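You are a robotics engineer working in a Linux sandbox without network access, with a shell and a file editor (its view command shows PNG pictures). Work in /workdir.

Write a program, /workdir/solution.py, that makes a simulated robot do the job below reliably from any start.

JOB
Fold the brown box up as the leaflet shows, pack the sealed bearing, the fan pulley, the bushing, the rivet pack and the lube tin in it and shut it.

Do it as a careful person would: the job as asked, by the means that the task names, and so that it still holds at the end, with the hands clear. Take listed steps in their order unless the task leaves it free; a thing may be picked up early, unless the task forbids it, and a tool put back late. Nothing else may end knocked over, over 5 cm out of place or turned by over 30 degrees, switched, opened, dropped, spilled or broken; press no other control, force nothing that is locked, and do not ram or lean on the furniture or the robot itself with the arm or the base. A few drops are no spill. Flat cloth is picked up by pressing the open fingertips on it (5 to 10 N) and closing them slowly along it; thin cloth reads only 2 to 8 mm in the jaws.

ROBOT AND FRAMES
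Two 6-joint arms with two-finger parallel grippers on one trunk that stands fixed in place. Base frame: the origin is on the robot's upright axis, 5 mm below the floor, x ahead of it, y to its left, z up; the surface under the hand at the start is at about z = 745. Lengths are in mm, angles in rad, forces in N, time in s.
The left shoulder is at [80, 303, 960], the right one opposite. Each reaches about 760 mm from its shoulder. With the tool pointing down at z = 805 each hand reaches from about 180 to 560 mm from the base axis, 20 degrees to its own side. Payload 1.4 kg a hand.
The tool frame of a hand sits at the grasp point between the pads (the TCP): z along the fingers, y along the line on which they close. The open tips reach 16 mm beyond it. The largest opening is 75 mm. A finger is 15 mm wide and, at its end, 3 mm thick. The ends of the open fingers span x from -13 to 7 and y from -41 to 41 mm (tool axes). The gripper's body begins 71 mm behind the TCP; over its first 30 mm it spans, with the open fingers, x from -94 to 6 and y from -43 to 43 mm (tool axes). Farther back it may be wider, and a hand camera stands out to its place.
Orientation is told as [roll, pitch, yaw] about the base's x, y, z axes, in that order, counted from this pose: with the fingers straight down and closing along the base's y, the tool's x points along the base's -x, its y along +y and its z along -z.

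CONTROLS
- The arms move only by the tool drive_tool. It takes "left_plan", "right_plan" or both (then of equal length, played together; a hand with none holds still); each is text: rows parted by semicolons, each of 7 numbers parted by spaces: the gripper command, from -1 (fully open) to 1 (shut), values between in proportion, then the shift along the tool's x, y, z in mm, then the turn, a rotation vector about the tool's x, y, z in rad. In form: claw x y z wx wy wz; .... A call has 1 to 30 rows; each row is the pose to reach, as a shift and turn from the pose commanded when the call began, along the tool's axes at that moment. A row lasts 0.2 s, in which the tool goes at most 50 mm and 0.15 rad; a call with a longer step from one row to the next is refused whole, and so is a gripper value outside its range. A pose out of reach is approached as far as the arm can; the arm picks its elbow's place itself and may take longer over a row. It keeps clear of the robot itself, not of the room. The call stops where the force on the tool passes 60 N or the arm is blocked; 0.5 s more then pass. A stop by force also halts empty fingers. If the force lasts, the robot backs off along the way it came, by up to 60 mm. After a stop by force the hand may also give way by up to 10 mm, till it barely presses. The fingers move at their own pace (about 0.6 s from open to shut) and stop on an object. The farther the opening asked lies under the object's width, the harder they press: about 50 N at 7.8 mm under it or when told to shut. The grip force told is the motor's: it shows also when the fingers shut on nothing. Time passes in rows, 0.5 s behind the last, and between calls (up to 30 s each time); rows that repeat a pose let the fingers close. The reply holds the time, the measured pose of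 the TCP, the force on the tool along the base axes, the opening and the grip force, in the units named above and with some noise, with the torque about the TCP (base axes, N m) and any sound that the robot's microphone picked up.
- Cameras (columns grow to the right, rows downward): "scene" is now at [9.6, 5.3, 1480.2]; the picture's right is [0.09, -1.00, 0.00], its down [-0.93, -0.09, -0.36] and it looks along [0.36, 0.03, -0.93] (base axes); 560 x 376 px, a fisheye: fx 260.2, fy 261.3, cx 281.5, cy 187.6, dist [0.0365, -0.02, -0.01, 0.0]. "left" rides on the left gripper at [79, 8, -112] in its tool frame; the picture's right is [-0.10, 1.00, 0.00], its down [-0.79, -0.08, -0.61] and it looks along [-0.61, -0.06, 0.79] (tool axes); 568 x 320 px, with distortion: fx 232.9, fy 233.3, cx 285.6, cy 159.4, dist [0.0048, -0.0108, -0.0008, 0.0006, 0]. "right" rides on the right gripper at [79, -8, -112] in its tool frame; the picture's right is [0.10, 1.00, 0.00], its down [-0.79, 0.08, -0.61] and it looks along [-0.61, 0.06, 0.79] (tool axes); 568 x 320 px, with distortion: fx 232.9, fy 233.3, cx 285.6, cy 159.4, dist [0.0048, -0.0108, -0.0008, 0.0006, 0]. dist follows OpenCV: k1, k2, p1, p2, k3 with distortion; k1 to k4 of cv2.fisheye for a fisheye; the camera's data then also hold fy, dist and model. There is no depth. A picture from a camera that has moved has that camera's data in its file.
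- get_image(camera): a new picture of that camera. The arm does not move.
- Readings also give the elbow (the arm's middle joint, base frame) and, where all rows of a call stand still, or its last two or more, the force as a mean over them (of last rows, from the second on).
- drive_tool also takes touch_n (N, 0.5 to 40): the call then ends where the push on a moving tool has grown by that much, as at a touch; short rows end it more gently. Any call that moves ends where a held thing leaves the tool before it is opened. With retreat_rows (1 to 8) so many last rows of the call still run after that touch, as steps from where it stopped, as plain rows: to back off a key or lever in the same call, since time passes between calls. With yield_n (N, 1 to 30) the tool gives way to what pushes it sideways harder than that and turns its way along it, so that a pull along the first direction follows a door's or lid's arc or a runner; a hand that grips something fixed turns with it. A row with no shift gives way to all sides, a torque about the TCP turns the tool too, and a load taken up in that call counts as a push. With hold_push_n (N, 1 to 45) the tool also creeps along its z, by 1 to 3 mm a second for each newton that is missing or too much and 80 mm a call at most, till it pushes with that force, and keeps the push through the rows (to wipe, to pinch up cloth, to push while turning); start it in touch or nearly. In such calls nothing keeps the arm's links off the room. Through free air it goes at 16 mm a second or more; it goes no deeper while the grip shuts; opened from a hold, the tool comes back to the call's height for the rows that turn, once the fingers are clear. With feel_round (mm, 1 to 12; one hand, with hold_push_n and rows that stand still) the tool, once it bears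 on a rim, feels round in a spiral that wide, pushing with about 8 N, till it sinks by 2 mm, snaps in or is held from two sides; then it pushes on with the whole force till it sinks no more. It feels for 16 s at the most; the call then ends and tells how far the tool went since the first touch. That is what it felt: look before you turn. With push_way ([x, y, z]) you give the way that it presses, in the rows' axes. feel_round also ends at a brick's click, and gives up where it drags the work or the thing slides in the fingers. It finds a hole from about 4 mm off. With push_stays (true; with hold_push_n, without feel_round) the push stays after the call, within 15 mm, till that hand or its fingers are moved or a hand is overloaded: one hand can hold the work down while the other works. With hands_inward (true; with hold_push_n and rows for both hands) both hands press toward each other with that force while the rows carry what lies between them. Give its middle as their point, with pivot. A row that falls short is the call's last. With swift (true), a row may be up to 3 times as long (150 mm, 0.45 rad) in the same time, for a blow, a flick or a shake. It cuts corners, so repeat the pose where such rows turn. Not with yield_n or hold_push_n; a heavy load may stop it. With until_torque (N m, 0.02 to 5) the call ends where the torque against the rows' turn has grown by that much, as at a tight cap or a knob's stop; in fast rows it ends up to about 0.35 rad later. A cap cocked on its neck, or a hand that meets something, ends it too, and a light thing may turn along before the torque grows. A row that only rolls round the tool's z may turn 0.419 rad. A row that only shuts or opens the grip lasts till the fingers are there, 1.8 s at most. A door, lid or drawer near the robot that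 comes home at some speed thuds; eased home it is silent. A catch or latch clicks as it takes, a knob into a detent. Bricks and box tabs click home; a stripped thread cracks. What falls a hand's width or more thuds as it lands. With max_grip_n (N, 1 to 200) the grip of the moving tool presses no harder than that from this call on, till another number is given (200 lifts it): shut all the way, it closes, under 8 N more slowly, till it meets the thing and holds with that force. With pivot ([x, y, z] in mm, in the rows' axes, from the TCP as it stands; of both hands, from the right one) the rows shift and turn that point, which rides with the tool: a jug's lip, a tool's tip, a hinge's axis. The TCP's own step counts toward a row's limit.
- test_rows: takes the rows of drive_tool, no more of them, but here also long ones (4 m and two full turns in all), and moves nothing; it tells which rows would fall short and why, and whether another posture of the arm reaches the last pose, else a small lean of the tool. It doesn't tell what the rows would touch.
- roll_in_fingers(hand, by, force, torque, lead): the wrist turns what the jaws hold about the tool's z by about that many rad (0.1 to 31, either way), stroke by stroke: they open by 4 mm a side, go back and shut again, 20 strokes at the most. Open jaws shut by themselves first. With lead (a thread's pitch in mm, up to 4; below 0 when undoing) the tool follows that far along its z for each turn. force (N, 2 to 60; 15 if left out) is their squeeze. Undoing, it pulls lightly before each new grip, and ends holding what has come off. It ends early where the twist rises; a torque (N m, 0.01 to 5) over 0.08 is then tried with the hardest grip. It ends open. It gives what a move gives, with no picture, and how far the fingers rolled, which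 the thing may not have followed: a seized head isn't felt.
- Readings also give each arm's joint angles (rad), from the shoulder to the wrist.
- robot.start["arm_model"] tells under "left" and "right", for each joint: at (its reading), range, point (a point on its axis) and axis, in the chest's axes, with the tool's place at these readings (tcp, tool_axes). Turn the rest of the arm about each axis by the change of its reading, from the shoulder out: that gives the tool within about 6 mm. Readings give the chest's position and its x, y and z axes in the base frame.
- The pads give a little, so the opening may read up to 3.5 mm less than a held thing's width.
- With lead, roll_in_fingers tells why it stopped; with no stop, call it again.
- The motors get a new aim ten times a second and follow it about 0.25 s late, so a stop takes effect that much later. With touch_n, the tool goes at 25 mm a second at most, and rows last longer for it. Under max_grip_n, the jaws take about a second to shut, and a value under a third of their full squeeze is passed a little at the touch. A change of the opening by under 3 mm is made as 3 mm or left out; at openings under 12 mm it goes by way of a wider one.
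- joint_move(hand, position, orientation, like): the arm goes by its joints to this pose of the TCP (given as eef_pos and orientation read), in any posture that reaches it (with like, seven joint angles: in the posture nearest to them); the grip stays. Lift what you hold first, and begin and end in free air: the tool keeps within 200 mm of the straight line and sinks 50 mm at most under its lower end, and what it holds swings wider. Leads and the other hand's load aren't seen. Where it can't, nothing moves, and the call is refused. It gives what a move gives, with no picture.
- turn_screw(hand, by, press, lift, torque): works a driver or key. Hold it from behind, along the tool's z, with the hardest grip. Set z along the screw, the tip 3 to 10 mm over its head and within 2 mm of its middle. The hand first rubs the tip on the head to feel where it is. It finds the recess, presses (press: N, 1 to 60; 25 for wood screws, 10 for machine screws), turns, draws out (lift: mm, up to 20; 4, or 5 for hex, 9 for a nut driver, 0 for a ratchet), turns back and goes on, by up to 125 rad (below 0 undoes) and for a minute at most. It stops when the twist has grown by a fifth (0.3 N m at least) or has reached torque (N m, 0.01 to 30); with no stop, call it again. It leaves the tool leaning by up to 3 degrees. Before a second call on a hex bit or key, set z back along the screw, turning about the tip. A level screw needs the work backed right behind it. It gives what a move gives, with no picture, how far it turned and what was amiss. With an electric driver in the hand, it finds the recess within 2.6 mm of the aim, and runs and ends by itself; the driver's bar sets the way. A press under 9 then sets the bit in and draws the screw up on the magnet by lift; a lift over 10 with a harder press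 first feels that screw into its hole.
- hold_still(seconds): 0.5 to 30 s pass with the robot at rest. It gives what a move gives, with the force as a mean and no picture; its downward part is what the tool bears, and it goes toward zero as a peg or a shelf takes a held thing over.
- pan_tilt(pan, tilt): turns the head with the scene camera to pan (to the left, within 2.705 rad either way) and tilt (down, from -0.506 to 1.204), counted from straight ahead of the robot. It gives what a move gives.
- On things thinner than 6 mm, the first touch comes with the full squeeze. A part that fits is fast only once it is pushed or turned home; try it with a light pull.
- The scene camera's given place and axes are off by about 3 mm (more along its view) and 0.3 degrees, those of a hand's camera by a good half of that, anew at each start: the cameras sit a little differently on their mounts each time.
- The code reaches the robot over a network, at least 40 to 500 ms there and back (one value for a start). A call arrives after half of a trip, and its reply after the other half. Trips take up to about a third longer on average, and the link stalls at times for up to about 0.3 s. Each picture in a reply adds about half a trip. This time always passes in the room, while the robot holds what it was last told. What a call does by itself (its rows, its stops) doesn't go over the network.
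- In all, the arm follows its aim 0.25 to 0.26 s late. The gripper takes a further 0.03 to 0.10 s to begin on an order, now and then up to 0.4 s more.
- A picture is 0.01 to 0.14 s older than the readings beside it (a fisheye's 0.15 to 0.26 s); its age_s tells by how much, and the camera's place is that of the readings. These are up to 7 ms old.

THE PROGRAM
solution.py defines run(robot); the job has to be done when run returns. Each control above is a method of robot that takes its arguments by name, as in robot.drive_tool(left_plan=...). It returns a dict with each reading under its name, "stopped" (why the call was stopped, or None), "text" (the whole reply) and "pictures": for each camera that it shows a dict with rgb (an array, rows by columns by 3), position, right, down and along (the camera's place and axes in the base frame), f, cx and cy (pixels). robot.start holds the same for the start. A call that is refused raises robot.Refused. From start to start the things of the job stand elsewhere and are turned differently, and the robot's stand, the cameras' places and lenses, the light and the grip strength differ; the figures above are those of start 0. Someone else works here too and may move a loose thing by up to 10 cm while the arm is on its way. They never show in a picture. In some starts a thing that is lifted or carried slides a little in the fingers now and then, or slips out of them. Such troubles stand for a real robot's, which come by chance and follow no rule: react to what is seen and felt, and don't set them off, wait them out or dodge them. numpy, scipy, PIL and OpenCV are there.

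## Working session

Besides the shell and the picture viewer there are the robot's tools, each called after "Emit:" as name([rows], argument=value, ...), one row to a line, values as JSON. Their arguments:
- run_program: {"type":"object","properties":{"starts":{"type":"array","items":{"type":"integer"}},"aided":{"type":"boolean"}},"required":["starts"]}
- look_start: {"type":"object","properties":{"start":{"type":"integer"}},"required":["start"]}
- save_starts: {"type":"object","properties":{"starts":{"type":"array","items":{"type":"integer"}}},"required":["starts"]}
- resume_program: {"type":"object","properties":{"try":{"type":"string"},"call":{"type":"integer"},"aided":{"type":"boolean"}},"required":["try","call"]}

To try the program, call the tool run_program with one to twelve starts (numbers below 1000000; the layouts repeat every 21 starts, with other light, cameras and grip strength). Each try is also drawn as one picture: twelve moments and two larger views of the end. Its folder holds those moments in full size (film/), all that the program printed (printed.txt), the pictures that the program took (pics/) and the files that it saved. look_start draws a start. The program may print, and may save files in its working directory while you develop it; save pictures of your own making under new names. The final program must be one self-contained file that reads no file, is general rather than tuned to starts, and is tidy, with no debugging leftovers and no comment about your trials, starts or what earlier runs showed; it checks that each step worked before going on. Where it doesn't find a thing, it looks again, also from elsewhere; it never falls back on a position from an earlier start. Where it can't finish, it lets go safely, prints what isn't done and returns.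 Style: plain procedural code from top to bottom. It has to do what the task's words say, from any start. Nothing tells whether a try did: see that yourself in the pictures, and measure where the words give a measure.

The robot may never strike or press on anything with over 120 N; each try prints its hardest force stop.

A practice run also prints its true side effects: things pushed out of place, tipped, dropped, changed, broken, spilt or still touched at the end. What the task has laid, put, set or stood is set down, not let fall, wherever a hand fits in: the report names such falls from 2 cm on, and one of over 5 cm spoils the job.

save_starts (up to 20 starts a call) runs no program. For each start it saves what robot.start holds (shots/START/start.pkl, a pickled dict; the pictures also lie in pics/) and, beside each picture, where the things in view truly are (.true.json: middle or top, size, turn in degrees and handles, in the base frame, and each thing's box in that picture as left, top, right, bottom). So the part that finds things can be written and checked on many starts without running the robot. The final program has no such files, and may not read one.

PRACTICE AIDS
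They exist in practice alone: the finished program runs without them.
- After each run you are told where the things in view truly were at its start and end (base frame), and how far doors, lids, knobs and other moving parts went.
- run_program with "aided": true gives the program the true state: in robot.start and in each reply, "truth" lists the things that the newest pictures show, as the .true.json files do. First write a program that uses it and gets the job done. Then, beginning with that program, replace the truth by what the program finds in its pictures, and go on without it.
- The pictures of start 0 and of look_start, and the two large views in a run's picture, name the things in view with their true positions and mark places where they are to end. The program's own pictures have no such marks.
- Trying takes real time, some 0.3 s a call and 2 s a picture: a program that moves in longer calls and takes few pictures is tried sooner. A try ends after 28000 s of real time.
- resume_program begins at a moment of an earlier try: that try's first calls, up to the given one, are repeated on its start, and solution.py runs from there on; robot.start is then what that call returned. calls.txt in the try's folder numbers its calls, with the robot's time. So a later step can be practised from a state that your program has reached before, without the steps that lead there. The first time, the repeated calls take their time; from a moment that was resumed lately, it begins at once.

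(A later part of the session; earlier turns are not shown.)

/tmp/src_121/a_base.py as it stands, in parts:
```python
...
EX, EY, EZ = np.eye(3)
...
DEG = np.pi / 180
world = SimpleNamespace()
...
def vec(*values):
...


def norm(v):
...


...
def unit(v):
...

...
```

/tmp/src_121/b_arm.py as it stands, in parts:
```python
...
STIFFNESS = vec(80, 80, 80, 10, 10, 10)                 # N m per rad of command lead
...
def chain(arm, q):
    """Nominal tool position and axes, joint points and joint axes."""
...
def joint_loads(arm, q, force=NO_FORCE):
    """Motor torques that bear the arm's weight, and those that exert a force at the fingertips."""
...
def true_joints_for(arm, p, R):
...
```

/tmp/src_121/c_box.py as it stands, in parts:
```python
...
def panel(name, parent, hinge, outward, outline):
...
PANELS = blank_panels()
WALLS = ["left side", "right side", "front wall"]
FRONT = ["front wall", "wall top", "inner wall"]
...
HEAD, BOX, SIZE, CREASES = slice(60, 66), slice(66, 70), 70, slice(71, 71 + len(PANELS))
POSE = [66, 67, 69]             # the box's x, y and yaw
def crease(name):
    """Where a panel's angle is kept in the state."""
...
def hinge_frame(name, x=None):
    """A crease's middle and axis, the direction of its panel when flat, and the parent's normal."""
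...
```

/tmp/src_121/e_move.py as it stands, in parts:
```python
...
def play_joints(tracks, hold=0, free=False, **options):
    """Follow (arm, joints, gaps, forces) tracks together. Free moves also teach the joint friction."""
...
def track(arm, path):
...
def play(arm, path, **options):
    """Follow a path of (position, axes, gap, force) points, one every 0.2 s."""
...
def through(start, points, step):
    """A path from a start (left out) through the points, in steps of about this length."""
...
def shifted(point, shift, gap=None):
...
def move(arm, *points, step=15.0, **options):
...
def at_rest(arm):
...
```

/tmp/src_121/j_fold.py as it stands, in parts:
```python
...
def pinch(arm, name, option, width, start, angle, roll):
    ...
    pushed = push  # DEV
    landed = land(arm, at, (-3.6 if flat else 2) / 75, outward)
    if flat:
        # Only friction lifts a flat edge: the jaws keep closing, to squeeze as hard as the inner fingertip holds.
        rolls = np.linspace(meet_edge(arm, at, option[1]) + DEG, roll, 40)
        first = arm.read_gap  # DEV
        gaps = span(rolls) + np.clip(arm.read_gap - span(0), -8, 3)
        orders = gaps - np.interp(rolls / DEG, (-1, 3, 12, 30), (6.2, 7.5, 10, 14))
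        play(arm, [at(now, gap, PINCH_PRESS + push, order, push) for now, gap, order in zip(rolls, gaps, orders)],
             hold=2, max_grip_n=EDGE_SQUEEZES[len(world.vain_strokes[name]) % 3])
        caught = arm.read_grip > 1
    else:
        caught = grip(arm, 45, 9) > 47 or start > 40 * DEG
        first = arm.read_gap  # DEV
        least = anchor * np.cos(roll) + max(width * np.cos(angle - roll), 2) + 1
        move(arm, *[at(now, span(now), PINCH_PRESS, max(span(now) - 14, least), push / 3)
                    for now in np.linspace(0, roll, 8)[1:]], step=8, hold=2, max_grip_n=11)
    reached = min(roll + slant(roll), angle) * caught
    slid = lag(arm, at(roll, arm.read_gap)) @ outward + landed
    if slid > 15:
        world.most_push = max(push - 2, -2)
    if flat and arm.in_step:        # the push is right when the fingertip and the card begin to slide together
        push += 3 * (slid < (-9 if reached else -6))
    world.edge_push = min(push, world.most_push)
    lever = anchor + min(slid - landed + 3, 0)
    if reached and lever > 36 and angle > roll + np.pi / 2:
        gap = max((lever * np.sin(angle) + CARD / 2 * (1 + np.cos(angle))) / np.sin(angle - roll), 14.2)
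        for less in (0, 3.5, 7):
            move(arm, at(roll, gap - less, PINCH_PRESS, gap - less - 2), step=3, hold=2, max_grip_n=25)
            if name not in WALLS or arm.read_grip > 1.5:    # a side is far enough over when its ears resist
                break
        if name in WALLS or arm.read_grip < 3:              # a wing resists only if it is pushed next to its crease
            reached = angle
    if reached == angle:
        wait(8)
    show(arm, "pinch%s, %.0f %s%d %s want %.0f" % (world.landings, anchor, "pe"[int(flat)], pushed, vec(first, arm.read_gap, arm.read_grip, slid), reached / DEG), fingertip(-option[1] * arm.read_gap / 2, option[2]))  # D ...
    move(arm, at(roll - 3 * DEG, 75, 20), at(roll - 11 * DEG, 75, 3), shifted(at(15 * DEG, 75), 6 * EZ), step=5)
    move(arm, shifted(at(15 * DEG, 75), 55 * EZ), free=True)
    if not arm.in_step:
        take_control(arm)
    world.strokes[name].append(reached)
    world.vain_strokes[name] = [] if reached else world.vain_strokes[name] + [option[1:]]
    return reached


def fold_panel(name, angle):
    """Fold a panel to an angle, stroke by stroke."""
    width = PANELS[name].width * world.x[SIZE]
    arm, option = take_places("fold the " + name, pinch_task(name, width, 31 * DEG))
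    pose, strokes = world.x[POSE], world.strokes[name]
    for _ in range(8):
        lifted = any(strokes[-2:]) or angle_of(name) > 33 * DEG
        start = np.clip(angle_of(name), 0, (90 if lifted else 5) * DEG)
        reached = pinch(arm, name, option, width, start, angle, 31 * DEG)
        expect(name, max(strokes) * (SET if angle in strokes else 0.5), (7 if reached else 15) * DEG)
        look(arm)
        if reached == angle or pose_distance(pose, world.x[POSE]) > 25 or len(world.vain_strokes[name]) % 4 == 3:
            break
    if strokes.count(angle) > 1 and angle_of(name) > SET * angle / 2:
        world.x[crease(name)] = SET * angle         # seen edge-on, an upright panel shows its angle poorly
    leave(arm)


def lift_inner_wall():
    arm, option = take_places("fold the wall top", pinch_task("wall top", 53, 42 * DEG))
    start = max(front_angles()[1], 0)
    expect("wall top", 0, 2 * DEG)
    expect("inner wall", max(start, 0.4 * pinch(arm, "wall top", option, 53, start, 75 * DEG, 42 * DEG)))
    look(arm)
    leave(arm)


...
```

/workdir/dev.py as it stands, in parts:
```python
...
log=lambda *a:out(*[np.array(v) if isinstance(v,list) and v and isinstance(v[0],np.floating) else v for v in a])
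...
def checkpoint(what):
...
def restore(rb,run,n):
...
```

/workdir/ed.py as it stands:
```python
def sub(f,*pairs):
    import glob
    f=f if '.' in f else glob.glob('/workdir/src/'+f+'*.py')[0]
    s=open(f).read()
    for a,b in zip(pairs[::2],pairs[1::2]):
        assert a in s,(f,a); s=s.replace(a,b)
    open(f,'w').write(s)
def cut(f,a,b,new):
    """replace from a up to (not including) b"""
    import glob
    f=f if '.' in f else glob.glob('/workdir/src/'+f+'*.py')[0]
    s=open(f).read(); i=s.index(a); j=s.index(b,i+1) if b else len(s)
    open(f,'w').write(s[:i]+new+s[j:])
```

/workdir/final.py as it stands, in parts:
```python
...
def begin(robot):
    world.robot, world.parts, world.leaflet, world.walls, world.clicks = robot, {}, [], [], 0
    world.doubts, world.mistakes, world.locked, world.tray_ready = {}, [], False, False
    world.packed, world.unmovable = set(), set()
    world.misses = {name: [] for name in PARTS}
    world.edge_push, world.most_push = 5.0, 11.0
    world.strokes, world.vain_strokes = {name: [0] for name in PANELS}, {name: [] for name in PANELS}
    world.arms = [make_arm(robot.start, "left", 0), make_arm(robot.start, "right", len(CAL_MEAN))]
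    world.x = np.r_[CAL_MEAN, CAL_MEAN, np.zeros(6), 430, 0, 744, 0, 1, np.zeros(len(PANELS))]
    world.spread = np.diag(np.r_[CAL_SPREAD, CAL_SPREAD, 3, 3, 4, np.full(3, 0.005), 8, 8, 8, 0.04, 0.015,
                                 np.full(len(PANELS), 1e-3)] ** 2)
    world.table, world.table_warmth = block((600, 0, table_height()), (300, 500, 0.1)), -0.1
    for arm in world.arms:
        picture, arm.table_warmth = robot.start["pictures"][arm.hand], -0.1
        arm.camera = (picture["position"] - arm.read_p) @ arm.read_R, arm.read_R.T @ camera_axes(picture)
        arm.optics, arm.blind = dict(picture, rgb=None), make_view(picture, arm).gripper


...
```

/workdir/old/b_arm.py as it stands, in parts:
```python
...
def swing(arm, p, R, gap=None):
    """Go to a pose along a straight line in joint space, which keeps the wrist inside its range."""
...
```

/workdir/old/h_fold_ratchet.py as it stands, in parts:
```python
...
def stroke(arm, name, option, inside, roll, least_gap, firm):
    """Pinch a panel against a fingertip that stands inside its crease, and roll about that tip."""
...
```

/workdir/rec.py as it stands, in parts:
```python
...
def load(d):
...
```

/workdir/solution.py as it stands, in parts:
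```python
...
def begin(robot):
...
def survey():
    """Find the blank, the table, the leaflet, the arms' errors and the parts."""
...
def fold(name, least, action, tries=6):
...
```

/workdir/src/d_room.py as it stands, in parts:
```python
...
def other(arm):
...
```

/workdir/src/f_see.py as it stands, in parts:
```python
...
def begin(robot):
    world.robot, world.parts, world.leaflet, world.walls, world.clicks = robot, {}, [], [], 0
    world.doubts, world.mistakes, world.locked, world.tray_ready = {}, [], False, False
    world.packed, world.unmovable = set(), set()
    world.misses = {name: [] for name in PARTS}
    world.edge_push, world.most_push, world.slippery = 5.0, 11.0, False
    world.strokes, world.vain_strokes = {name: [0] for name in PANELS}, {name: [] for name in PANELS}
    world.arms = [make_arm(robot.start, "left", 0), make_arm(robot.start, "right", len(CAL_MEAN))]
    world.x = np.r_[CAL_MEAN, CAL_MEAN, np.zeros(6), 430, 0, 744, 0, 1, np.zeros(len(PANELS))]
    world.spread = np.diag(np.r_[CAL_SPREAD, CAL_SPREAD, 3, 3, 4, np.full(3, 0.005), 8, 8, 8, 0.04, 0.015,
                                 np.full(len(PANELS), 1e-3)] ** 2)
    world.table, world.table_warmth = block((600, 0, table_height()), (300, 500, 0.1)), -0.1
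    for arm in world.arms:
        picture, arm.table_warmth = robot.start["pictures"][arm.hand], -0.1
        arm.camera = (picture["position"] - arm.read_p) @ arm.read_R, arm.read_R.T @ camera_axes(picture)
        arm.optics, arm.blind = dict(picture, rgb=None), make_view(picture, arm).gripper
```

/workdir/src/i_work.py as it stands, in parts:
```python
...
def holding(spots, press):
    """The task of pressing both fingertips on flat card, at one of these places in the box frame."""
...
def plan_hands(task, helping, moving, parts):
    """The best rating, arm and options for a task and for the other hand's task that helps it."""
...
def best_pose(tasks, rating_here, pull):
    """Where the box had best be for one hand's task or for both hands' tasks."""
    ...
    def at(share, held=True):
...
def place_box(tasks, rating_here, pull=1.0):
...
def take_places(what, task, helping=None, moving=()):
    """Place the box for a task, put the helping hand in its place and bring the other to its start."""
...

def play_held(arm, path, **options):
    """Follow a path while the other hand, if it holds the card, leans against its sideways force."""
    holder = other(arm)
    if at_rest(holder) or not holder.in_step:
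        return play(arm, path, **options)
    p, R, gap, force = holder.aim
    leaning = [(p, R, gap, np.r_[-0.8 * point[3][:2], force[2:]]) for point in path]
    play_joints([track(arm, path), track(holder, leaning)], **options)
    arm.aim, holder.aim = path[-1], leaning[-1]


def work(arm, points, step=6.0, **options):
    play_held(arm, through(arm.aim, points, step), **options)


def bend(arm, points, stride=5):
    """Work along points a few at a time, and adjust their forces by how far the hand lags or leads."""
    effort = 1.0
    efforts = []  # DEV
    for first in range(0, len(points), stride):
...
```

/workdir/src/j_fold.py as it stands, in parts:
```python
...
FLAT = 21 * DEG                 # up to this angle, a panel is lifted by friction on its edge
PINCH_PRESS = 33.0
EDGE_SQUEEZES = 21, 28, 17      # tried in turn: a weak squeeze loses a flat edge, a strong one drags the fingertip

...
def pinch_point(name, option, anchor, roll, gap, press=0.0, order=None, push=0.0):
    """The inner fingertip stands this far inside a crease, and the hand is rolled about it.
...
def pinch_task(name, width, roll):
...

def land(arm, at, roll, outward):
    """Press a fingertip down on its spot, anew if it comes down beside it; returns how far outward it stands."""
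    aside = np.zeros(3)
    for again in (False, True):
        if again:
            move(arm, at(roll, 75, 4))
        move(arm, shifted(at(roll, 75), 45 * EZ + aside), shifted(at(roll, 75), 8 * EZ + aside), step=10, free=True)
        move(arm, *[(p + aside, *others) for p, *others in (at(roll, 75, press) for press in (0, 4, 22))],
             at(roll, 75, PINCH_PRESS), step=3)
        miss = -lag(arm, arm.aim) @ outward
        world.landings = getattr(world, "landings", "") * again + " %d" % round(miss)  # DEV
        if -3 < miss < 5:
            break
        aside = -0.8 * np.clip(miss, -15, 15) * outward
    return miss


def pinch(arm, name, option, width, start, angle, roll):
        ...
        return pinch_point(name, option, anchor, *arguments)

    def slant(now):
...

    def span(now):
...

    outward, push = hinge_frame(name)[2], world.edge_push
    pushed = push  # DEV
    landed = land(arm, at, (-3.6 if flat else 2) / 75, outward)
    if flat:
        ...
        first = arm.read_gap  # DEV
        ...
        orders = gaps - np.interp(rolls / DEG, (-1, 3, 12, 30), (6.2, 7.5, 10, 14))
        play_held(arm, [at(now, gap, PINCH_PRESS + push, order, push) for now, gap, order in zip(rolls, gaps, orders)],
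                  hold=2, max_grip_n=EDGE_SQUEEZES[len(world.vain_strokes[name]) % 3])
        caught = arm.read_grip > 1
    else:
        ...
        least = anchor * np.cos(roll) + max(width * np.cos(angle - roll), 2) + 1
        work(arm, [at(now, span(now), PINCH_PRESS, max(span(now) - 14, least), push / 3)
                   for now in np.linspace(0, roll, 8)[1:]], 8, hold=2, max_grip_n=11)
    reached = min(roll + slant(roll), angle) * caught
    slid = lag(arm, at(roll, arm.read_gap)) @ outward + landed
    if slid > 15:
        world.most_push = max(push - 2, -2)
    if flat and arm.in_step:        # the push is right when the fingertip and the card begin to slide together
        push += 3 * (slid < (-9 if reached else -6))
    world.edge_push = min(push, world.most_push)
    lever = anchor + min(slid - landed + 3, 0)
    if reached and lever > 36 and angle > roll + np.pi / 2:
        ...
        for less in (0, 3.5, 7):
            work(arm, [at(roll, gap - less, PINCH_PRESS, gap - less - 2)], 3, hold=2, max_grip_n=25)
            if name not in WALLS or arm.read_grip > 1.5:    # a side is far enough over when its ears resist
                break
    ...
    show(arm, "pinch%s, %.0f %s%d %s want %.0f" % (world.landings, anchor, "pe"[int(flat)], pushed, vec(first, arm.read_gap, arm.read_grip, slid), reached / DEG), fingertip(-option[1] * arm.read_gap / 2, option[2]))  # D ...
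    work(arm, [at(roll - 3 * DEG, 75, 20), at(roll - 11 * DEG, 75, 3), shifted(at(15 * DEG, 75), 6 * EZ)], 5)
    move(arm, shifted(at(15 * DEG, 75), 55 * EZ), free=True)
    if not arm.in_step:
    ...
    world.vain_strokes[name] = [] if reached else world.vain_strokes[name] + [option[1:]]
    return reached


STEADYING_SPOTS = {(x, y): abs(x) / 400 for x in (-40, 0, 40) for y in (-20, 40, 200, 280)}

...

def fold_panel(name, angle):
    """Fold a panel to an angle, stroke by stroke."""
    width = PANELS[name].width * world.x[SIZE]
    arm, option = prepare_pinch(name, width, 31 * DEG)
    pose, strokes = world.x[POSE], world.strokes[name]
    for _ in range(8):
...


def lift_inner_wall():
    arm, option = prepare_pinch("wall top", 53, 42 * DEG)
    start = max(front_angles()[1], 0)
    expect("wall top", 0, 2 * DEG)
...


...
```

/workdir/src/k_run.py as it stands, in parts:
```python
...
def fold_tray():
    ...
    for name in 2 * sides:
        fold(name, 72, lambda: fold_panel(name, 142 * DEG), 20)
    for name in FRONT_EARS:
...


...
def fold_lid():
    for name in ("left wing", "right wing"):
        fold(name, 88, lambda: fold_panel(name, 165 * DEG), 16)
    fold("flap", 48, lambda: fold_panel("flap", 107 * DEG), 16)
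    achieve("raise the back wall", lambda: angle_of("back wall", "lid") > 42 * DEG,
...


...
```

```bash
cd /workdir && cp /tmp/solution_121.py solution.py; sed -n '11,$p' runs/123*/log.txt | cut -c1-200
```

```text
## 50 edge t116
## 50 fold the left side t116
plan fold the left side r [0.0,1.0,0.2] [0.0,280.0,0.5,0.3] 0.25
L55 0.94 @433,11,-15 err3,2,3,0
tilt -1.7/8 -1.7/8..... [68.8 1.0 -0.2] -1.2/0....... -1.5/6 3.5
 pinch 5 2,19 e11 [66.3 49. 0.1 113.2] want 0 tip 29,29,0 F -1,-4,23 box=(549,89,743,39,0)
POOR 0.46
POOR 0.54,head alone
L81 0.69 Ls64(0) @497,21,4 err-57,-5,3,-10
POOR 0.50
L87 0.94 Ls8(0) Rs5 Lfe7(0) F3 I-3 Fl3(0) Lw6(0) Rw4 @562,13,11 err-2,3,3,-1
saw rivet pack [684. 202.] 0.54
## 87 fold the left side t190
slide [460. -80. 7.]
park fan pulley r [353.5 -213. 744.2 0.3 0.3] [375. -450. 744.2 0. 0.3]
carry 60.26654653634273
see fan pulley 0.81 [-1.5 0. ] 56.0 err [2. 3.]
above [1. 1.5 -0.3]
 at tip -255,-172,-1 F 0,-1,5 box=(564,10,743,12,0)
see fan pulley 0.59 [0. -1.] 56.0 err [2. 2.]
miss [3.6 -0.2 -0. ]
width 58.5
 put tip -276,-405,0 F 0,1,8 
see fan pulley 0.80 [0. -0.5] 56.0 err [1. 0.]
park bushing r [443. -228. 744.2 0.3 0.3] [500. -450. 744.2 0. 0.3]
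carry 60.26654653634273
see bushing 0.86 [-1.5 -1. ] 35.0 err [2. 4.]
above [0.8 -0.7 0.9]
 at tip -169,-203,-2 F 2,0,8 
see bushing 0.76 [0. -1.5] 35.0 err [2. 2.]
miss [2.4 -2.9 -0. ]
width 33.6
 put tip -154,-433,-1 F -1,1,5 
see bushing 0.86 [0. -3.5] 35.0 err [1. 2.]
choose slide the box r ['front wall',0.0,0.0,30.0,-1.0,0.5] -0.61
L129 0.94 @462,-82,7
plan fold the left side r [0.0,1.0,0.3] [0.0,280.0,0.5,0.3] 0.79
L134 0.89 err2,2,3,0
tilt -1.9/11 -1.9/11...... [70.7 1.5 0.2] -0.5/-1..... -1.3/8 0.0
 pinch 6 1,19 e9 [67.5 48.8 0. 71.7] want 0 tip -12,-7,0 F -3,-4,19 box=(532,-58,743,23,0)
POOR 0.46
L159 0.55 Ls86(0) Rs15 Lfe11(0) Lbe-5(0) F62(0) @468,-73,8 err-36,-3,3,-8
POOR 0.52
L165 0.95 Ls6(0) Rs5 Lbe-1 Rbe-4 F5(0) T-3(0) I-6(0) Lid-3(0) Lw-3(0) @513,-73,16 err0,2,3,-1
## 165 fold the left side t361
slide [460. -80. 7.]
choose slide the box r ['left side',0.0,0.0,0.0,1.0,0.2] -0.33
L168 0.78
L177 0.95 @460,-80,8
plan fold the left side r [0.0,1.0,0.3] [0.0,280.0,0.5,0.3] 0.65
L182 0.92 err4,3,3,0
tilt -2.1/11 -2.1/11...... [69.5 1.5 0.0] 0.2/-1...... -1.0/7 1.4
 pinch 5 2,19 e7 [66.7 46.7 0. 39.9] want 0 tip -44,-12,1 F -4,-2,20 box=(501,-75,743,16,0)
POOR 0.51
L208 0.58 Ls77(0) Rs14 Lw1 err-24,0,3,-5
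POOR 0.50
L214 0.95 Ls9(0) Rs6 Lid0 @487,-78,13 err-1,1,3,0
could not fold the left side
## 214 fold the right side t479
slide [410. -120. -3.]
park sealed bearing r [444. -338.5 744.2 0. 0.6] [625. -425. 744.2 1.6 0.6]
carry 38.17895148517596
see sealed bearing 0.75 [0. -2.] 48.0 err [2. 4.]
above [0.3 1. 0.6]
 at tip -100,-243,-1 F 1,0,5 box=(488,-79,743,13,0)
see sealed bearing 0.66 [0. 0.] 48.0 err [2. 4.]
miss [0.5 0. -0. ]
width 50.2
 put tip 48,-368,-1 F 0,1,5 
see sealed bearing 0.61 [2.5 2.5] 48.0 err [2. 3.]
choose slide the box r ['left side',0.0,0.0,0.0,1.0,0.2] -0.31
L233 0.72
L242 0.93 @413,-117,-1
plan fold the right side r [25.0,-1.0,0.0] [0.0,280.0,0.5,0.3] 0.83
L247 0.93 err2,3,3,0
tilt -2.8/-1... -3.2/6... [68.0 0.9 -0.6] -2.6/-1.... -3.3/5 2.2
 pinch -4 1,19 e5 [65.4 46.7 0. -3.9] want 0 tip 87,-24,-1 F 6,1,21 box=(415,-119,743,-1,0)
L271 0.91 Rs-3(0)
## 277 fold the right side t626
plan fold the right side r [25.0,-1.0,0.0] [0.0,280.0,0.5,0.3] 0.69
tilt -2.2/-1.... -3.0/3... [62.3 3.0 0.5] -2.4/-1..... -3.7/2 1.2
 pinch 4,19 e5 [59.5 43.3 0.1 -0. ] want 0 tip 87,-23,-1 F 6,2,23 box=(408,-121,743,-3,0)
L305 0.80 Rs52(0) err11,3,3,2
L311 0.80 @403,-118,-5 err-3,4,3,-1
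plan fold the wall top r [0.0,-1.0,0.0] [0.0,280.0,0.5,0.3] 0.98
POOR 0.70
L316 0.92 Rs5 F9(0) B3 Lid-3(0)
tilt 5.4/0........... -2.1/3....... [62.1 4.1 -0.1] -1.3/-1....... -2.7/2 3.7
CUT stopped in row 19 (right hand): the held thing left the tool; the commanded pose is now the measured one
 pinch 8 4,14 e5 [57.8 40.5 0.1 -2. ] want 0 tip -1,-131,4 F -4,-8,17 box=(410,-112,743,-3,0)
POOR 0.67
L357 0.80 Lbe4 Rbe0 F2 I49(0) B6(0) Lw5(0) Rw-1 err-4,-5,3,0
L364 0.89 I-5(0) B3 @409,-111,-2 err0,1,3,1
plan fold the wall top r [0.0,-1.0,0.2] [0.0,280.0,0.5,0.3] 0.9
tilt -1.2/0..... -1.7/2....... [62.9 1.5 -0.2] -1.5/0...... -2.2/1 7.9
 pinch 2,14 e5 [61.4 47.3 24.3 -11.3] want 52 tip -1,-139,2 F 0,-8,23 I=49 T=2
L398 0.88 T0 I27(21)
L404 0.88 I24(21)
```

```bash
cd /workdir && grep -h " pinch.* e" runs/120_start9[0-3]/log.txt | sed 's/.* F //' | cut -d' ' -f1 | tr '\n' ' ' | cut -c1-500; echo; grep -h "tilt" runs/120_start9[0-3]/log.txt | awk '{print $NF}' | tr '\n' ' '; cat > t37.py <<'E'
import rec,glob,sys
L=rec.load(glob.glob('runs/'+sys.argv[1]+'*')[0])
for name,k,r,note in L[int(sys.argv[2]):int(sys.argv[3])]:
    if 'left_eef_pos' in r:
        b=[t for t in r.get('truth',[]) if t['name']=='brown box']
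        print(note['n'],r['time'],[ (x[0],len(k[x].split(';'))) for x in k if 'plan' in x],k.get('max_grip_n'),r['right_eef_pos'],r['right_contact_force'],r['right_finger_gap'],r['right_grip_force'],'|',r['left_eef_pos'],r['left_contact_force'],b and (b[0]['centre'][:2],b[0]['yaw']))
E
echo; ./py t37.py 123 53 80 | tr -d ' ' | tr '|' ' ' | cut -c1-190 | awk 'NR<9||NR>14'
```

```text
-7,0,26 -8,-1,23 7,1,22 7,1,20 7,2,21 5,2,20 7,1,21 5,1,20 6,2,20 1,1,4 -3,-8,22 -7,1,16 -9,0,18 6,-1,20 6,-1,20 8,0,18 8,-1,20 -2,9,19 -5,0,21 -6,-1,22 3,0,22 4,1,24 0,-1,1 -6,0,19 -8,1,17 8,-1,22 7,-1,22 -2,8,20 -8,0,28 -9,0,24 -7,1,25 7,0,23 6,0,24 8,-1,25 -7,-6,23 0,-5,17 -7,1,17 -8,1,16 4,-1,21 7,-1,19 7,-1,19 -1,8,21 

10.3 8.3 7.2 1.4 1.7 9.7 10.6 9.2 10.1 10.9 9.8 0.0 5.8 1.8 5.0 7.4 15.8 9.1 8.7 14.9 5.9 13.9 14.3 10.7 12.1 6.3 14.2 12.3 12.5 12.5 10.2 15.0 15.7 11.3 16.1 15.6 8.3 12.1 16.6 10.8 15.2 15.9 
53133.6[('r',16)]None[310.1,51.0,828.6][-2.8,-3.6,0.3]75.00.2 [491.8,275.2,755.6][-0.4,-0.6,27.3]([430.0,9.0],-15.0)
56136.6[('r',8)]None[303.6,53.9,773.5][0.5,-0.3,0.8]75.00.0 [491.9,275.6,755.4][-2.2,-0.3,26.0]([430.0,9.0],-15.0)
57139.3[('r',9)]None[295.4,53.1,755.2][2.9,1.1,28.9]74.70.1 [492.1,275.6,755.3][-1.5,-0.9,26.4]([430.0,9.0],-15.0)
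58140.8[('r',4)]None[303.7,55.5,767.0][1.1,-0.7,2.2]74.90.0 [492.1,275.6,755.4][-0.7,-0.8,27.8]([430.0,9.0],-15.0)
59143.3[('r',9)]None[309.5,52.6,772.7][-0.2,1.0,1.6]75.00.1 [492.1,275.7,755.4][-1.8,-1.3,27.8]([430.0,9.0],-15.0)
60145.8[('r',9)]None[298.7,53.7,756.9][6.0,0.8,29.2]74.70.0 [492.2,275.7,755.3][-0.5,-1.5,26.0]([430.0,9.0],-15.0)
61146.8[('r',1)]None[298.4,52.9,755.4][5.6,1.2,26.8]74.70.1 [492.2,275.7,755.3][-1.0,-0.9,26.4]([430.0,9.0],-15.0)
62147.7[('r',1)]None[298.2,52.4,755.3][2.5,-1.1,28.8]74.70.0 [492.2,275.7,755.3][-0.7,-2.5,25.8]([430.0,9.0],-15.0)
69156.5[('r',1)]None[300.5,52.0,755.0][-0.9,-0.1,28.1]67.810.8 [492.3,275.7,755.2][-0.4,-0.9,27.7]([429.0,9.0],-15.0)
70157.4[('r',1)]None[299.9,52.8,755.0][-0.5,0.6,28.2]67.810.8 [492.3,275.7,755.2][-1.7,-1.0,27.9]([429.0,9.0],-15.0)
71158.3[('r',1)]None[299.7,53.1,755.0][0.4,0.3,28.3]67.810.4 [492.3,275.7,755.2][-0.7,1.0,27.6]([429.0,9.0],-15.0)
72159.3[('r',1)]None[300.1,54.1,756.6][2.1,0.9,29.0]67.59.2 [492.3,275.7,755.2][-1.4,-0.7,28.4]([429.0,9.0],-15.0)
73160.2[('r',1)]None[299.9,54.0,756.2][2.9,1.1,29.0]67.38.1 [492.3,275.7,755.2][-1.4,-0.9,28.9]([429.0,9.0],-15.0)
74161.1[('r',1)]None[299.4,53.5,755.5][3.2,0.3,29.5]67.37.0 [492.3,275.7,755.2][-1.1,-1.1,28.1]([429.0,9.0],-15.0)
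75162.0[('r',1)]None[298.6,53.6,755.5][4.3,1.4,29.7]66.33.5 [492.3,275.7,755.2][-2.8,-0.9,28.1]([429.0,9.0],-15.0)
76169.3[('r',30),('l',30)]21[404.7,25.4,751.2][-6.6,-1.3,33.7]52.40.4 [413.2,306.6,759.6][4.1,0.5,28.2]([541.0,46.0],23.0)
77172.8[('r',14),('l',14)]21[433.3,43.8,762.3][-1.6,-3.8,22.9]49.00.1 [360.5,310.3,769.2][4.4,-0.1,28.4]([549.0,89.0],39.0)
78175.3[('r',9),('l',9)]None[312.3,49.6,780.1][3.1,2.7,-0.8]75.00.1 [407.3,299.2,764.0][-4.5,2.1,30.6]([493.0,34.0],16.0)
79176.8[('r',4)]None[313.5,52.4,830.3][0.2,-0.1,-0.5]75.00.0 [455.2,294.1,758.9][-3.0,2.3,30.1]([539.0,28.0],15.0)
```

```bash
cd /workdir && cp /tmp/src_121/j_fold.py /tmp/src_121/i_work.py src/ && cat > e2.py <<'E'
from ed import *
sub('k_run','fold_panel(name, 142 * DEG), 20)','fold_panel(name, 142 * DEG), 14)','fold_panel(name, 165 * DEG), 16)','fold_panel(name, 165 * DEG), 10)','fold_panel("flap", 107 * DEG), 16)','fold_panel("flap", 107 * DEG), 10)')
sub('f_see','world.edge_push, world.most_push, world.slippery = 5.0, 11.0, False','world.edge_push, world.most_push, world.slippery = 5.0, 11.0, False')
sub('j_fold','PINCH_PRESS = 33.0\n','PINCH_PRESS, HARD_PRESS = 33.0, 52.0\n',
'''        play(arm, [at(now, gap, PINCH_PRESS + push, order, push) for now, gap, order in zip(rolls, gaps, orders)],
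''','''        presses = np.interp(rolls / DEG, (14, 24), (max(HARD_PRESS * world.slippery, PINCH_PRESS + push), PINCH_PRESS + push))
        play(arm, [at(*stage, push) for stage in zip(rolls, gaps, presses, orders)],
''')
E
./py e2.py; cat > t38.py <<'E'
import dev
from dev import *
from t33 import B
restore(B,'122',50); arm=world.arms[1]
for pose in (world.x[POSE],vec(410,-120,0),vec(410,-200,0),vec(360,-200,0)):
  world.x[POSE]=pose
  for name,flip in(('left side',1),('right side',-1)):
    for pitch in(2,10,20):
        o=[]
        for roll in (0,6,12,18):
            p,R,g,f=pinch_point(name,(0,flip,pitch*DEG),19,roll*DEG,62,52,None,7); q=true_joints_for(arm,p,R); push=joint_loads(arm,q,f)[1]; lead=push/STIFFNESS
            o.append('%.2f(j%d)/%.2f'%(abs(lead).max()/.29,abs(lead).argmax()+1,norm(chain(arm,q+lead)[0]-chain(arm,q)[0])/160))
        print(pose[:2],name[0],pitch,*o)
E
./py t38.py
```

```text
[432.1  11. ] l 2 0.88(j2)/0.87 0.88(j2)/0.86 1.03(j4)/0.88 1.27(j4)/0.94
[432.1  11. ] l 10 0.88(j2)/0.96 0.88(j2)/0.93 0.88(j2)/0.91 0.88(j2)/0.93
[432.1  11. ] l 20 0.88(j2)/1.21 0.88(j2)/1.14 0.88(j2)/1.08 1.03(j5)/1.05
[432.1  11. ] r 2 1.07(j2)/1.24 1.12(j2)/1.39 1.16(j2)/1.54 1.15(j2)/1.65
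[432.1  11. ] r 10 1.14(j2)/1.41 1.16(j2)/1.56 1.16(j2)/1.66 1.16(j2)/1.77
[432.1  11. ] r 20 1.16(j2)/1.63 1.16(j2)/1.74 1.24(j4)/1.87 1.54(j4)/1.99
[ 410. -120.] l 2 0.58(j2)/0.44 0.85(j4)/0.40 1.23(j4)/0.46 1.61(j4)/0.61
[ 410. -120.] l 10 0.58(j2)/0.53 0.58(j2)/0.41 0.93(j4)/0.41 1.36(j4)/0.53
[ 410. -120.] l 20 0.58(j2)/0.72 0.58(j2)/0.55 0.61(j5)/0.46 1.04(j4)/0.51
[ 410. -120.] r 2 1.02(j2)/1.21 1.02(j2)/1.32 1.02(j2)/1.46 1.01(j2)/1.61
[ 410. -120.] r 10 1.02(j2)/1.25 1.02(j2)/1.39 1.02(j2)/1.55 1.31(j4)/1.72
[ 410. -120.] r 20 1.02(j2)/1.34 1.02(j2)/1.49 1.25(j4)/1.67 1.69(j4)/1.86
[ 410. -200.] l 2 0.64(j5)/0.37 0.82(j4)/0.32 1.24(j4)/0.42 1.67(j4)/0.60
[ 410. -200.] l 10 0.49(j2)/0.42 0.59(j4)/0.28 1.05(j4)/0.34 1.51(j4)/0.53
[ 410. -200.] l 20 0.49(j2)/0.53 0.49(j2)/0.35 0.88(j4)/0.35 1.37(j4)/0.51
[ 410. -200.] r 2 0.97(j2)/1.15 0.96(j2)/1.28 0.96(j2)/1.43 1.16(j4)/1.61
[ 410. -200.] r 10 0.97(j2)/1.17 0.97(j2)/1.32 0.97(j2)/1.50 1.42(j4)/1.70
[ 410. -200.] r 20 0.97(j2)/1.22 0.97(j2)/1.39 1.17(j4)/1.58 1.65(j4)/1.78
[ 360. -200.] l 2 0.60(j5)/0.27 0.84(j4)/0.25 1.24(j4)/0.40 1.65(j4)/0.60
[ 360. -200.] l 10 0.39(j2)/0.33 0.56(j4)/0.19 1.01(j4)/0.29 1.47(j4)/0.51
[ 360. -200.] l 20 0.39(j2)/0.48 0.40(j5)/0.29 0.81(j4)/0.29 1.30(j4)/0.48
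[ 360. -200.] r 2 0.86(j2)/0.97 0.85(j2)/1.11 0.85(j2)/1.28 1.11(j4)/1.46
[ 360. -200.] r 10 0.86(j2)/1.00 0.86(j2)/1.17 0.95(j4)/1.37 1.40(j4)/1.57
[ 360. -200.] r 20 0.86(j2)/1.07 0.86(j2)/1.25 1.19(j4)/1.46 1.66(j4)/1.67
```

```bash
cd /workdir && cp /tmp/src_121/j_fold.py src/ && cat > e2.py <<'E'
from ed import *
sub('f_see','world.edge_push, world.most_push, world.slippery = 5.0, 11.0, False','world.edge_press, world.edge_push, world.most_push = PINCH_PRESS, 5.0, 11.0')
sub('j_fold','PINCH_PRESS = 33.0\n','PINCH_PRESS, HARD_PRESS = 33.0, 46.0\n',
'''        play(arm, [at(now, gap, PINCH_PRESS + push, order, push) for now, gap, order in zip(rolls, gaps, orders)],
''','''        press = min(world.edge_press + push, 52)
        play(arm, [at(now, gap, press, order, push) for now, gap, order in zip(rolls, gaps, orders)],
''','def land(arm, at, roll, outward):','def land(arm, at, roll, outward, full_press):','''             at(roll, 75, PINCH_PRESS), step=3)''','''             at(roll, 75, full_press), step=3)''',
'''(-3.6 if flat else 2) / 75, outward)''','''(-3.6 if flat else 2) / 75, outward, world.edge_press if flat else PINCH_PRESS)''',
'''    return reached


def fold_panel''','''    if len(world.vain_strokes[name]) == 2:                  # slick pads and a slick table call for more weight
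        world.edge_press, world.edge_push, world.most_push = HARD_PRESS, max(world.edge_push, 5), 11
    return reached


def fold_panel''')
E
./py e2.py; cat > exp_edge3.py <<'E'
import dev,os
from dev import *
def run(rb):
    begin(rb); survey(); checkpoint('edge'); world.work_pose[0]=410
    world.edge_press=HARD_PRESS
    for name,n in (('left side',1),('right side',2)):
        try: fold(name,25,lambda:fold_panel(name,100*DEG),n)
        except Failed as e: log(e)
E
cp exp_edge3.py exp.py; cp stub.py solution.py
```

```text
(no output)
```

Emit:
run_program(starts=[213], aided=true)

```text
start 213: the program ran to its end; ended at 566 s after 289 calls; force stops 0; side effects: none; picture: runs/124_start213/film.png
truly, at the start (base frame, mm): brown box middle [429.0, 8.0, 743.0], turned -15.0 degrees; sealed bearing middle [442.0, -344.0, 750.0], turned 105.0 degrees; brown box inside top [429.0, 10.0, 745.0], turned -15.0 degrees; fan pulley middle [350.0, -216.0, 753.0], turned 54.0 degrees; bushing middle [439.0, -233.0, 751.0], turned -102.0 degrees; rivet pack middle [650.0, 190.0, 753.0], turned 104.0 degrees; lube tin middle [411.0, 428.0, 751.0], turned -175.0 degrees; brown box left back ear middle [336.0, 151.0, 743.0], turned to 0.0 degrees (shut 90.0, open 0.0); brown box left side middle [307.0, 40.0, 743.0], turned to 0.0 degrees (shut 90.0, open 0.0); brown box left lid wing middle [375.0, 259.0, 743.0], turned to 0.0 degrees (shut 90.0, open 0.0); brown box back wall middle [458.0, 120.0, 743.0], turned to 0.0 degrees (shut 90.0, open 0.0); brown box lid middle [486.0, 227.0, 743.0], turned to 0.0 degrees (shut 90.0, open 0.0); brown box left front ear middle [278.0, -74.0, 743.0], turned to 0.0 degrees (shut 90.0, open 0.0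); brown box front wall middle [400.0, -104.0, 743.0], turned to -0.0 degrees (shut 90.0, open 0.0); brown box right back ear middle [579.0, 88.0, 743.0], turned to 0.0 degrees (shut 90.0, open 0.0); brown box wall top middle [393.0, -131.0, 743.0], turned to 0.0 degrees (shut 90.0, open 0.0)
truly, at the end (base frame, mm): brown box middle [357.0, -123.0, 743.0], turned -3.0 degrees; sealed bearing middle [398.0, -448.0, 750.0], turned 105.0 degrees; brown box inside top [357.0, -122.0, 745.0], turned -3.0 degrees; fan pulley middle [546.0, -446.0, 753.0], turned 130.0 degrees; bushing middle [647.0, -345.0, 751.0], turned -36.0 degrees; rivet pack middle [735.0, 179.0, 753.0], turned 81.0 degrees; lube tin middle [411.0, 428.0, 751.0], turned -175.0 degrees; brown box left front ear middle [225.0, -233.0, 743.0], turned to 0.0 degrees (shut 90.0, open 0.0); brown box inner wall middle [347.0, -293.0, 743.0], turned to -0.0 degrees (shut 90.0, open 0.0); brown box wall top middle [348.0, -266.0, 743.0], turned to -0.0 degrees (shut 90.0, open 0.0); brown box front wall middle [350.0, -239.0, 743.0], turned to 0.1 degrees (shut 90.0, open 0.0); brown box left side middle [231.0, -116.0, 743.0], turned to 0.2 degrees (shut 90.0, open 0.0); brown box lid flap middle [376.0, 208.0, 743.0], turned to 0.0 degrees (shut 90.0, open 0.0); brown box left lid wing middle [255.0, 113.0, 743.0], turned to 0.0 degrees (shut 90.0, open 0.0); brown box right front ear middle [475.0, -248.0, 743.0], turned to 0.1 degrees (shut 90.0, open 0.0); brown box lid middle [370.0, 103.0, 743.0], turned to 0.0 degrees (shut 90.0, open 0.0)
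truly, parts that move: brown box left back ear turns from 90 (shut) to 0 (open) degrees: 0 at the start, 0 to 0.1 on the way, 0 at the end; brown box left side turns from 90 (shut) to 0 (open) degrees: 0 at the start, 0 to 7 on the way, 0.2 at the end; brown box left lid wing turns from 90 (shut) to 0 (open) degrees: 0 at the start, 0 to 0 on the way, 0 at the end; brown box back wall turns from 90 (shut) to 0 (open) degrees: 0 at the start, 0 to 0 on the way, -0 at the end; brown box lid turns from 90 (shut) to 0 (open) degrees: 0 at the start, -0.1 to 0 on the way, 0 at the end; brown box left front ear turns from 90 (shut) to 0 (open) degrees: 0 at the start, 0 to 0 on the way, 0 at the end; brown box front wall turns from 90 (shut) to 0 (open) degrees: -0 at the start, -0 to 0.1 on the way, 0.1 at the end; brown box right back ear turns from 90 (shut) to 0 (open) degrees: 0 at the start, 0 to 0.2 on the way, 0.2 at the end
```

```bash
cd /workdir && cp /tmp/solution_121.py solution.py; sed -n '11,$p' runs/124*/log.txt | cut -c1-200
```

```text
## 50 edge t117
## 50 fold the left side t117
plan fold the left side r [0.0,1.0,0.2] [] 0.39
L53 0.96 @431,11,-15 err2,3,3,0
tilt -1.1/4 -1.1/4.... [64.2 0.2 0.0] -0.2/-1........ -1.3/3 10.8
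 pinch 7 4,19 e5 [63.6 48.3 11.5 104.5] want 43 tip 18,33,-6 F -2,-4,31 Ls=7 box=(556,21,743,-7,0)
L79 0.95 Ls4(0) @460,16,-9
could not fold the left side
## 83 fold the right side t175
slide [410. -120. -3.]
park sealed bearing r [446.5 -338.5 744.3 0. 0.3] [400. -450. 744.3 0. 0.3]
carry 38.26654653634273
see sealed bearing 0.83 [-1.5 -1.5] 52.0 err [3. 4.]
above [-0.5 0.5 -0.2]
 at tip 41,-348,0 F 1,0,8 box=(458,14,743,-9,0)
see sealed bearing 0.68 [1. 0.] 48.0 err [4. 4.]
miss [1. 1.3 -0. ]
width 50.2
 put tip 13,-460,1 F -1,0,5 
see sealed bearing 0.84 [1. 0.] 52.0 err [3. 1.]
park fan pulley r [353.5 -213. 744.3 0.3 0.3] [550. -450. 744.3 1.6 0.3]
carry 60.26654653634273
see fan pulley 0.81 [-1. -1.5] 56.0 err [2. 2.]
above [-1. 0.1 -0.5]
 at tip -75,-238,-1 F 1,-2,7 Ls=0
see fan pulley 0.60 [1. -1.] 56.0 err [4. 0.]
miss [3.2 -1.4 -0. ]
width 58.5
 put tip 153,-444,1 F 0,2,8 
see fan pulley 0.74 [2.5 0. ] 60.0 err [5. 0.]
park bushing r [443. -227.7 744.3 0.3 0.6] [650. -350. 744.3 1.6 0.6]
carry 38.17895148517596
see bushing 0.83 [-1. -3.5] 35.0 err [3. 2.]
above [0.4 -1.5 -0.1]
 at tip 18,-243,-1 F 0,0,7 
see bushing 0.68 [1.5 0.5] 35.0 err [4. 2.]
miss [3.2 -0.7 -0. ]
width 33.6
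 put tip 240,-326,-1 F -3,0,6 
see bushing 0.84 [3.5 -1. ] 35.0 err [6. 0.]
choose slide the box r ['left side',0.0,0.0,0.0,1.0,0.3] -0.37
L142 0.94 @412,-110,-3
plan fold the right side r [25.0,-1.0,0.0] [] 0.86
tilt -3.7/2 -3.7/2. [68.2 0.4 0.3] -3.7/-1.. -3.8/2 11.4
 pinch -2,19 e3 [67.3 49.2 0. -7.3] want 0 tip 87,-20,0 F 3,1,25 box=(413,-114,743,-3,0)
tilt -2.5/-1... -3.6/4.. [62.5 0.4 0.7] -4.0/0. [58.1 1.3 -0.1] -2.7/-1..... -4.0/0 12.7
 pinch 3,19 e3 [56.6 40.3 0.1 -2.4] want 0 tip 87,-21,0 F 4,2,24 box=(404,-116,743,-3,0)
L184 0.94 @404,-113,-2
tilt -2.5/-1.... -3.7/4... [59.7 1.4 0.1] -3.8/-1.. -4.2/0 14.2
 pinch 5,19 e5 [58.1 40.3 0. 11.1] want 0 tip 76,-23,-3 F 3,2,26 box=(388,-118,743,-3,0)
L204 0.94 @396,-114,-2
## 208 fold the right side t418
plan fold the right side r [0.0,-1.0,0.2] [] 0.84
tilt -3.4/1.. -3.6/5.. [65.7 0.0 0.0] -3.6/-1... -4.0/4 4.5
 pinch -1,19 e5 [64.2 47.7 0.1 19.5] want 0 tip 62,-1,-4 F 0,2,27 box=(366,-118,743,-4,0)
L229 0.94 @389,-112,-3
tilt -3.5/2 -3.5/2. [65.7 0.3 0.2] -3.6/-1.. -3.8/2 10.2
 pinch -1,19 e3 [64.8 46.5 0. -3.6] want 0 tip 85,4,0 F 3,0,23 box=(384,-116,743,-4,0)
L243 0.94 @383,-114,-3
tilt -3.1/-1... -3.8/5... [62.3 0.2 0.1] -3.8/-1... -4.0/4 6.2
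 pinch 1,19 e3 [60.6 42. 0. 0.1] want 0 tip 84,3,0 F 4,3,23 box=(376,-119,743,-4,0)
L263 0.95 @375,-117,-4
tilt -3.0/-1.... -3.7/7... [60.0 1.3 -0.1] -3.4/-1.... -4.3/4 6.1
 pinch 2,19 e3 [57. 42. 0. 2.3] want 0 tip 82,3,0 F 3,2,24 box=(362,-122,743,-4,0)
L285 0.95 @361,-121,-3
could not fold the right side
```

```bash
cd /workdir && cp /tmp/src_121/j_fold.py src/ && cat > e2.py <<'E'
from ed import *
sub('f_see','world.edge_press, world.edge_push, world.most_push = PINCH_PRESS, 5.0, 11.0','world.edge_push, world.most_push = 5.0, 11.0')
sub('i_work','''def work(arm, points, step=6.0, **options):
    """Follow a path while the holding hand leans against its sideways force."""
    path, holder = through(arm.aim, points, step), other(arm)
    p, R, gap, force = holder.aim
    leaning = [(p, R, gap, np.r_[-0.8 * point[3][:2], force[2:]]) for point in path]
    play_joints([track(arm, path), track(holder, leaning)], **options)
    arm.aim, holder.aim = path[-1], leaning[-1]
''','''def play_held(arm, path, **options):
    """Follow a path while the other hand, if it holds the card, leans against its sideways force."""
    holder = other(arm)
    if at_rest(holder):
        return play(arm, path, **options)
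    p, R, gap, force = holder.aim
    leaning = [(p, R, gap, np.r_[-0.8 * point[3][:2], force[2:]]) for point in path]
    play_joints([track(arm, path), track(holder, leaning)], **options)
    arm.aim, holder.aim = path[-1], leaning[-1]


def work(arm, points, step=6.0, **options):
    play_held(arm, through(arm.aim, points, step), **options)
''')
sub('j_fold','''        play(arm, [at(now, gap, PINCH_PRESS + push, order, push) for now, gap, order in zip(rolls, gaps, orders)],
             hold=2, max_grip_n=EDGE_SQUEEZES[len(world.vain_strokes[name]) % 3])
''','''        play_held(arm, [at(now, gap, PINCH_PRESS + push, order, push) for now, gap, order in zip(rolls, gaps, orders)],
                  hold=2, max_grip_n=EDGE_SQUEEZES[len(world.vain_strokes[name]) % 3])
''','''        move(arm, *[at(now, span(now), PINCH_PRESS, max(span(now) - 14, least), push / 3)
                    for now in np.linspace(0, roll, 8)[1:]], step=8, hold=2, max_grip_n=11)
''','''        work(arm, [at(now, span(now), PINCH_PRESS, max(span(now) - 14, least), push / 3)
                   for now in np.linspace(0, roll, 8)[1:]], 8, hold=2, max_grip_n=11)
''','''            move(arm, at(roll, gap - less, PINCH_PRESS, gap - less - 2), step=3, hold=2, max_grip_n=25)
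''','''            work(arm, [at(roll, gap - less, PINCH_PRESS, gap - less - 2)], 3, hold=2, max_grip_n=25)
''','''    move(arm, at(roll - 3 * DEG, 75, 20), at(roll - 11 * DEG, 75, 3), shifted(at(15 * DEG, 75), 6 * EZ), step=5)
''','''    work(arm, [at(roll - 3 * DEG, 75, 20), at(roll - 11 * DEG, 75, 3), shifted(at(15 * DEG, 75), 6 * EZ)], 5)
''','''def fold_panel(name, angle):
    """Fold a panel to an angle, stroke by stroke."""
    width = PANELS[name].width * world.x[SIZE]
    arm, option = take_places("fold the " + name, pinch_task(name, width, 31 * DEG))
''','''def steadying(item):
    """The task of holding the card in line with a pinch on this panel, so that it neither slides nor swings."""
    return holding({tuple(item.hinge - depth * item.outward + aside * item.axis)[:2]: abs(aside) / depth
                    for depth, aside in product((130, 160, 190, 220), (-60, -30, 0, 30, 60))}, 26)


def prepare_pinch(name, width, roll):
    """Bring a hand to a panel. If its edge keeps getting away, the other hand helps."""
    task, helping = pinch_task(name, width, roll), steadying(PANELS[name])
    if len(world.vain_strokes[name]) >= 3:
        place_box([task, helping], lambda: plan_hands(task, helping, (), [])[0])
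        if plan_hands(task, helping, (), [])[0]:
            return take_places("fold the " + name, task, helping)
    return take_places("fold the " + name, task)


def fold_panel(name, angle):
    """Fold a panel to an angle, stroke by stroke."""
    width = PANELS[name].width * world.x[SIZE]
    arm, option = prepare_pinch(name, width, 31 * DEG)
''','''> 25 or len(world.vain_strokes[name]) % 4 == 3:
''','''> 25 or len(world.vain_strokes[name]) >= 3:
''','''    arm, option = take_places("fold the wall top", pinch_task("wall top", 53, 42 * DEG))
''','''    arm, option = prepare_pinch("wall top", 53, 42 * DEG)
''','''    outward, push = hinge_frame(name)[2], world.edge_push
''','''    outward, alone = hinge_frame(name)[2], at_rest(other(arm))
    push = world.edge_push if alone else min(world.edge_push + 7, 13)
''','''    if slid > 15:
        world.most_push = max(push - 2, -2)
    if flat and arm.in_step:        # the push is right when the fingertip and the card begin to slide together
        push += 3 * (slid < (-9 if reached else -6))
    world.edge_push = min(push, world.most_push)
''','''    if slid > 15:
        world.most_push = max(world.edge_push - 2, -2)
    if flat and arm.in_step:        # the push is right when the fingertip and the card begin to slide together
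        world.edge_push += 3 * (slid < (-9 if reached else -6))
    world.edge_push = min(world.edge_push, world.most_push)
''')
E
./py e2.py; cat > t38.py <<'E'
import dev,time
from dev import *
from t33 import B
restore(B,'122',50); world.work_pose[0]=410
for name,w,r,up in(('left side',48,31,['left side']),('right side',48,31,['right side']+[n for n in PANELS if 'ear' in n]),('wall top',53,42,FRONT),('left wing',39,31,['left wing']),('right wing',39,31,['right wing']),('flap',40,31,[])):
    t=time.time(); task,h=pinch_task(name,w,r*DEG),steadying(PANELS[name])
    world.x[POSE]=best_pose([task,h],lambda:plan_hands(task,h,(),[])[0],1.)
    p=plan_hands(task,h,(),[]); print(name,world.x[POSE]*[1,1,1/DEG],'%.2f'%p[0],p[1] and (p[1].hand,np.round(p[2],1),np.round(p[3],1)),'%.0fs'%(time.time()-t))
    for n in up: world.x[crease(n)]=88*DEG
E
./py t38.py
```

```text
left side [432.1  11.  -14.5] 0.89 ('left', array([25. , -1. ,  0.3]), array([118.5, -60. ,   3.1,   0.6])) 5s
right side [432.1  11.  -14.5] 1.51 ('right', array([25. , -1. ,  0.3]), array([-118.5,   60. ,    0. ,    0.6])) 52s
wall top [ 385. -200.  -13.] 1.63 ('right', array([-25.,  -1.,   0.]), array([-30. ,  80.5,   0.5,   0.6])) 44s
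left wing [ 385. -120.  -13.] 1.62 ('left', array([25.,  1.,  0.]), array([123.5, 180. ,   3.1,   0.6])) 18s
right wing [ 385. -160.   -3.] 1.35 ('right', array([25. , -1. ,  0.3]), array([-93.5, 300. ,   3.1,  -0.3])) 66s
flap [ 385. -160.   -3.] 1.50 ('left', array([0., 1., 0.]), array([-60. ,  92.6,   0.5,  -0.3])) 50s
```

```bash
cd /workdir && cat > e2.py <<'E'
from ed import *
cut('j_fold','def steadying(item):','def prepare_pinch','''def steadying(item):
    """The task of holding the card as nearly in line with a pinch on this panel as can be, so that it cannot swing."""
    rows = (-30, 40, 115, 190, 230, 280) + (-165,) * (item.name in WALLS)
    return holding({(x, y): 1.5 * abs(unit(vec(x, y, 0) - item.hinge) @ item.axis) ** 3
                    for x, y in product((-90, -55, 0, 55, 90), rows)}, 30)


''')
sub('j_fold','min(world.edge_push + 7, 13)','min(world.edge_push + 6, 12)')
E
./py e2.py; ./py t38.py
```

```text
left side [432.1  11.  -14.5] 2.05 ('right', array([0. , 1. , 0.2]), array([ 55. , 190. ,   0. ,   0.6])) 2s
right side [ 410. -120.   -3.] 2.35 ('right', array([ 0., -1.,  0.]), array([-90. , 190. ,   5.8,   0.6])) 32s
wall top [ 410. -120.   -3.] 2.93 ('right', array([ 0., -1.,  0.]), array([  0. , 230. ,   5.8,   0.3])) 1s
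left wing [ 410. -120.   -3.] 1.64 ('left', array([ 0. , -1. ,  0.3]), array([90. , 40. ,  3.1,  0.3])) 11s
right wing [ 410. -120.   -3.] 1.51 ('left', array([0. , 1. , 0.2]), array([-90. ,  40. ,   3.1,   0.3])) 35s
flap [ 410. -120.   -3.] 2.98 ('left', array([0., 1., 0.]), array([  0. , -30. ,   3.1,   0.3])) 1s
```

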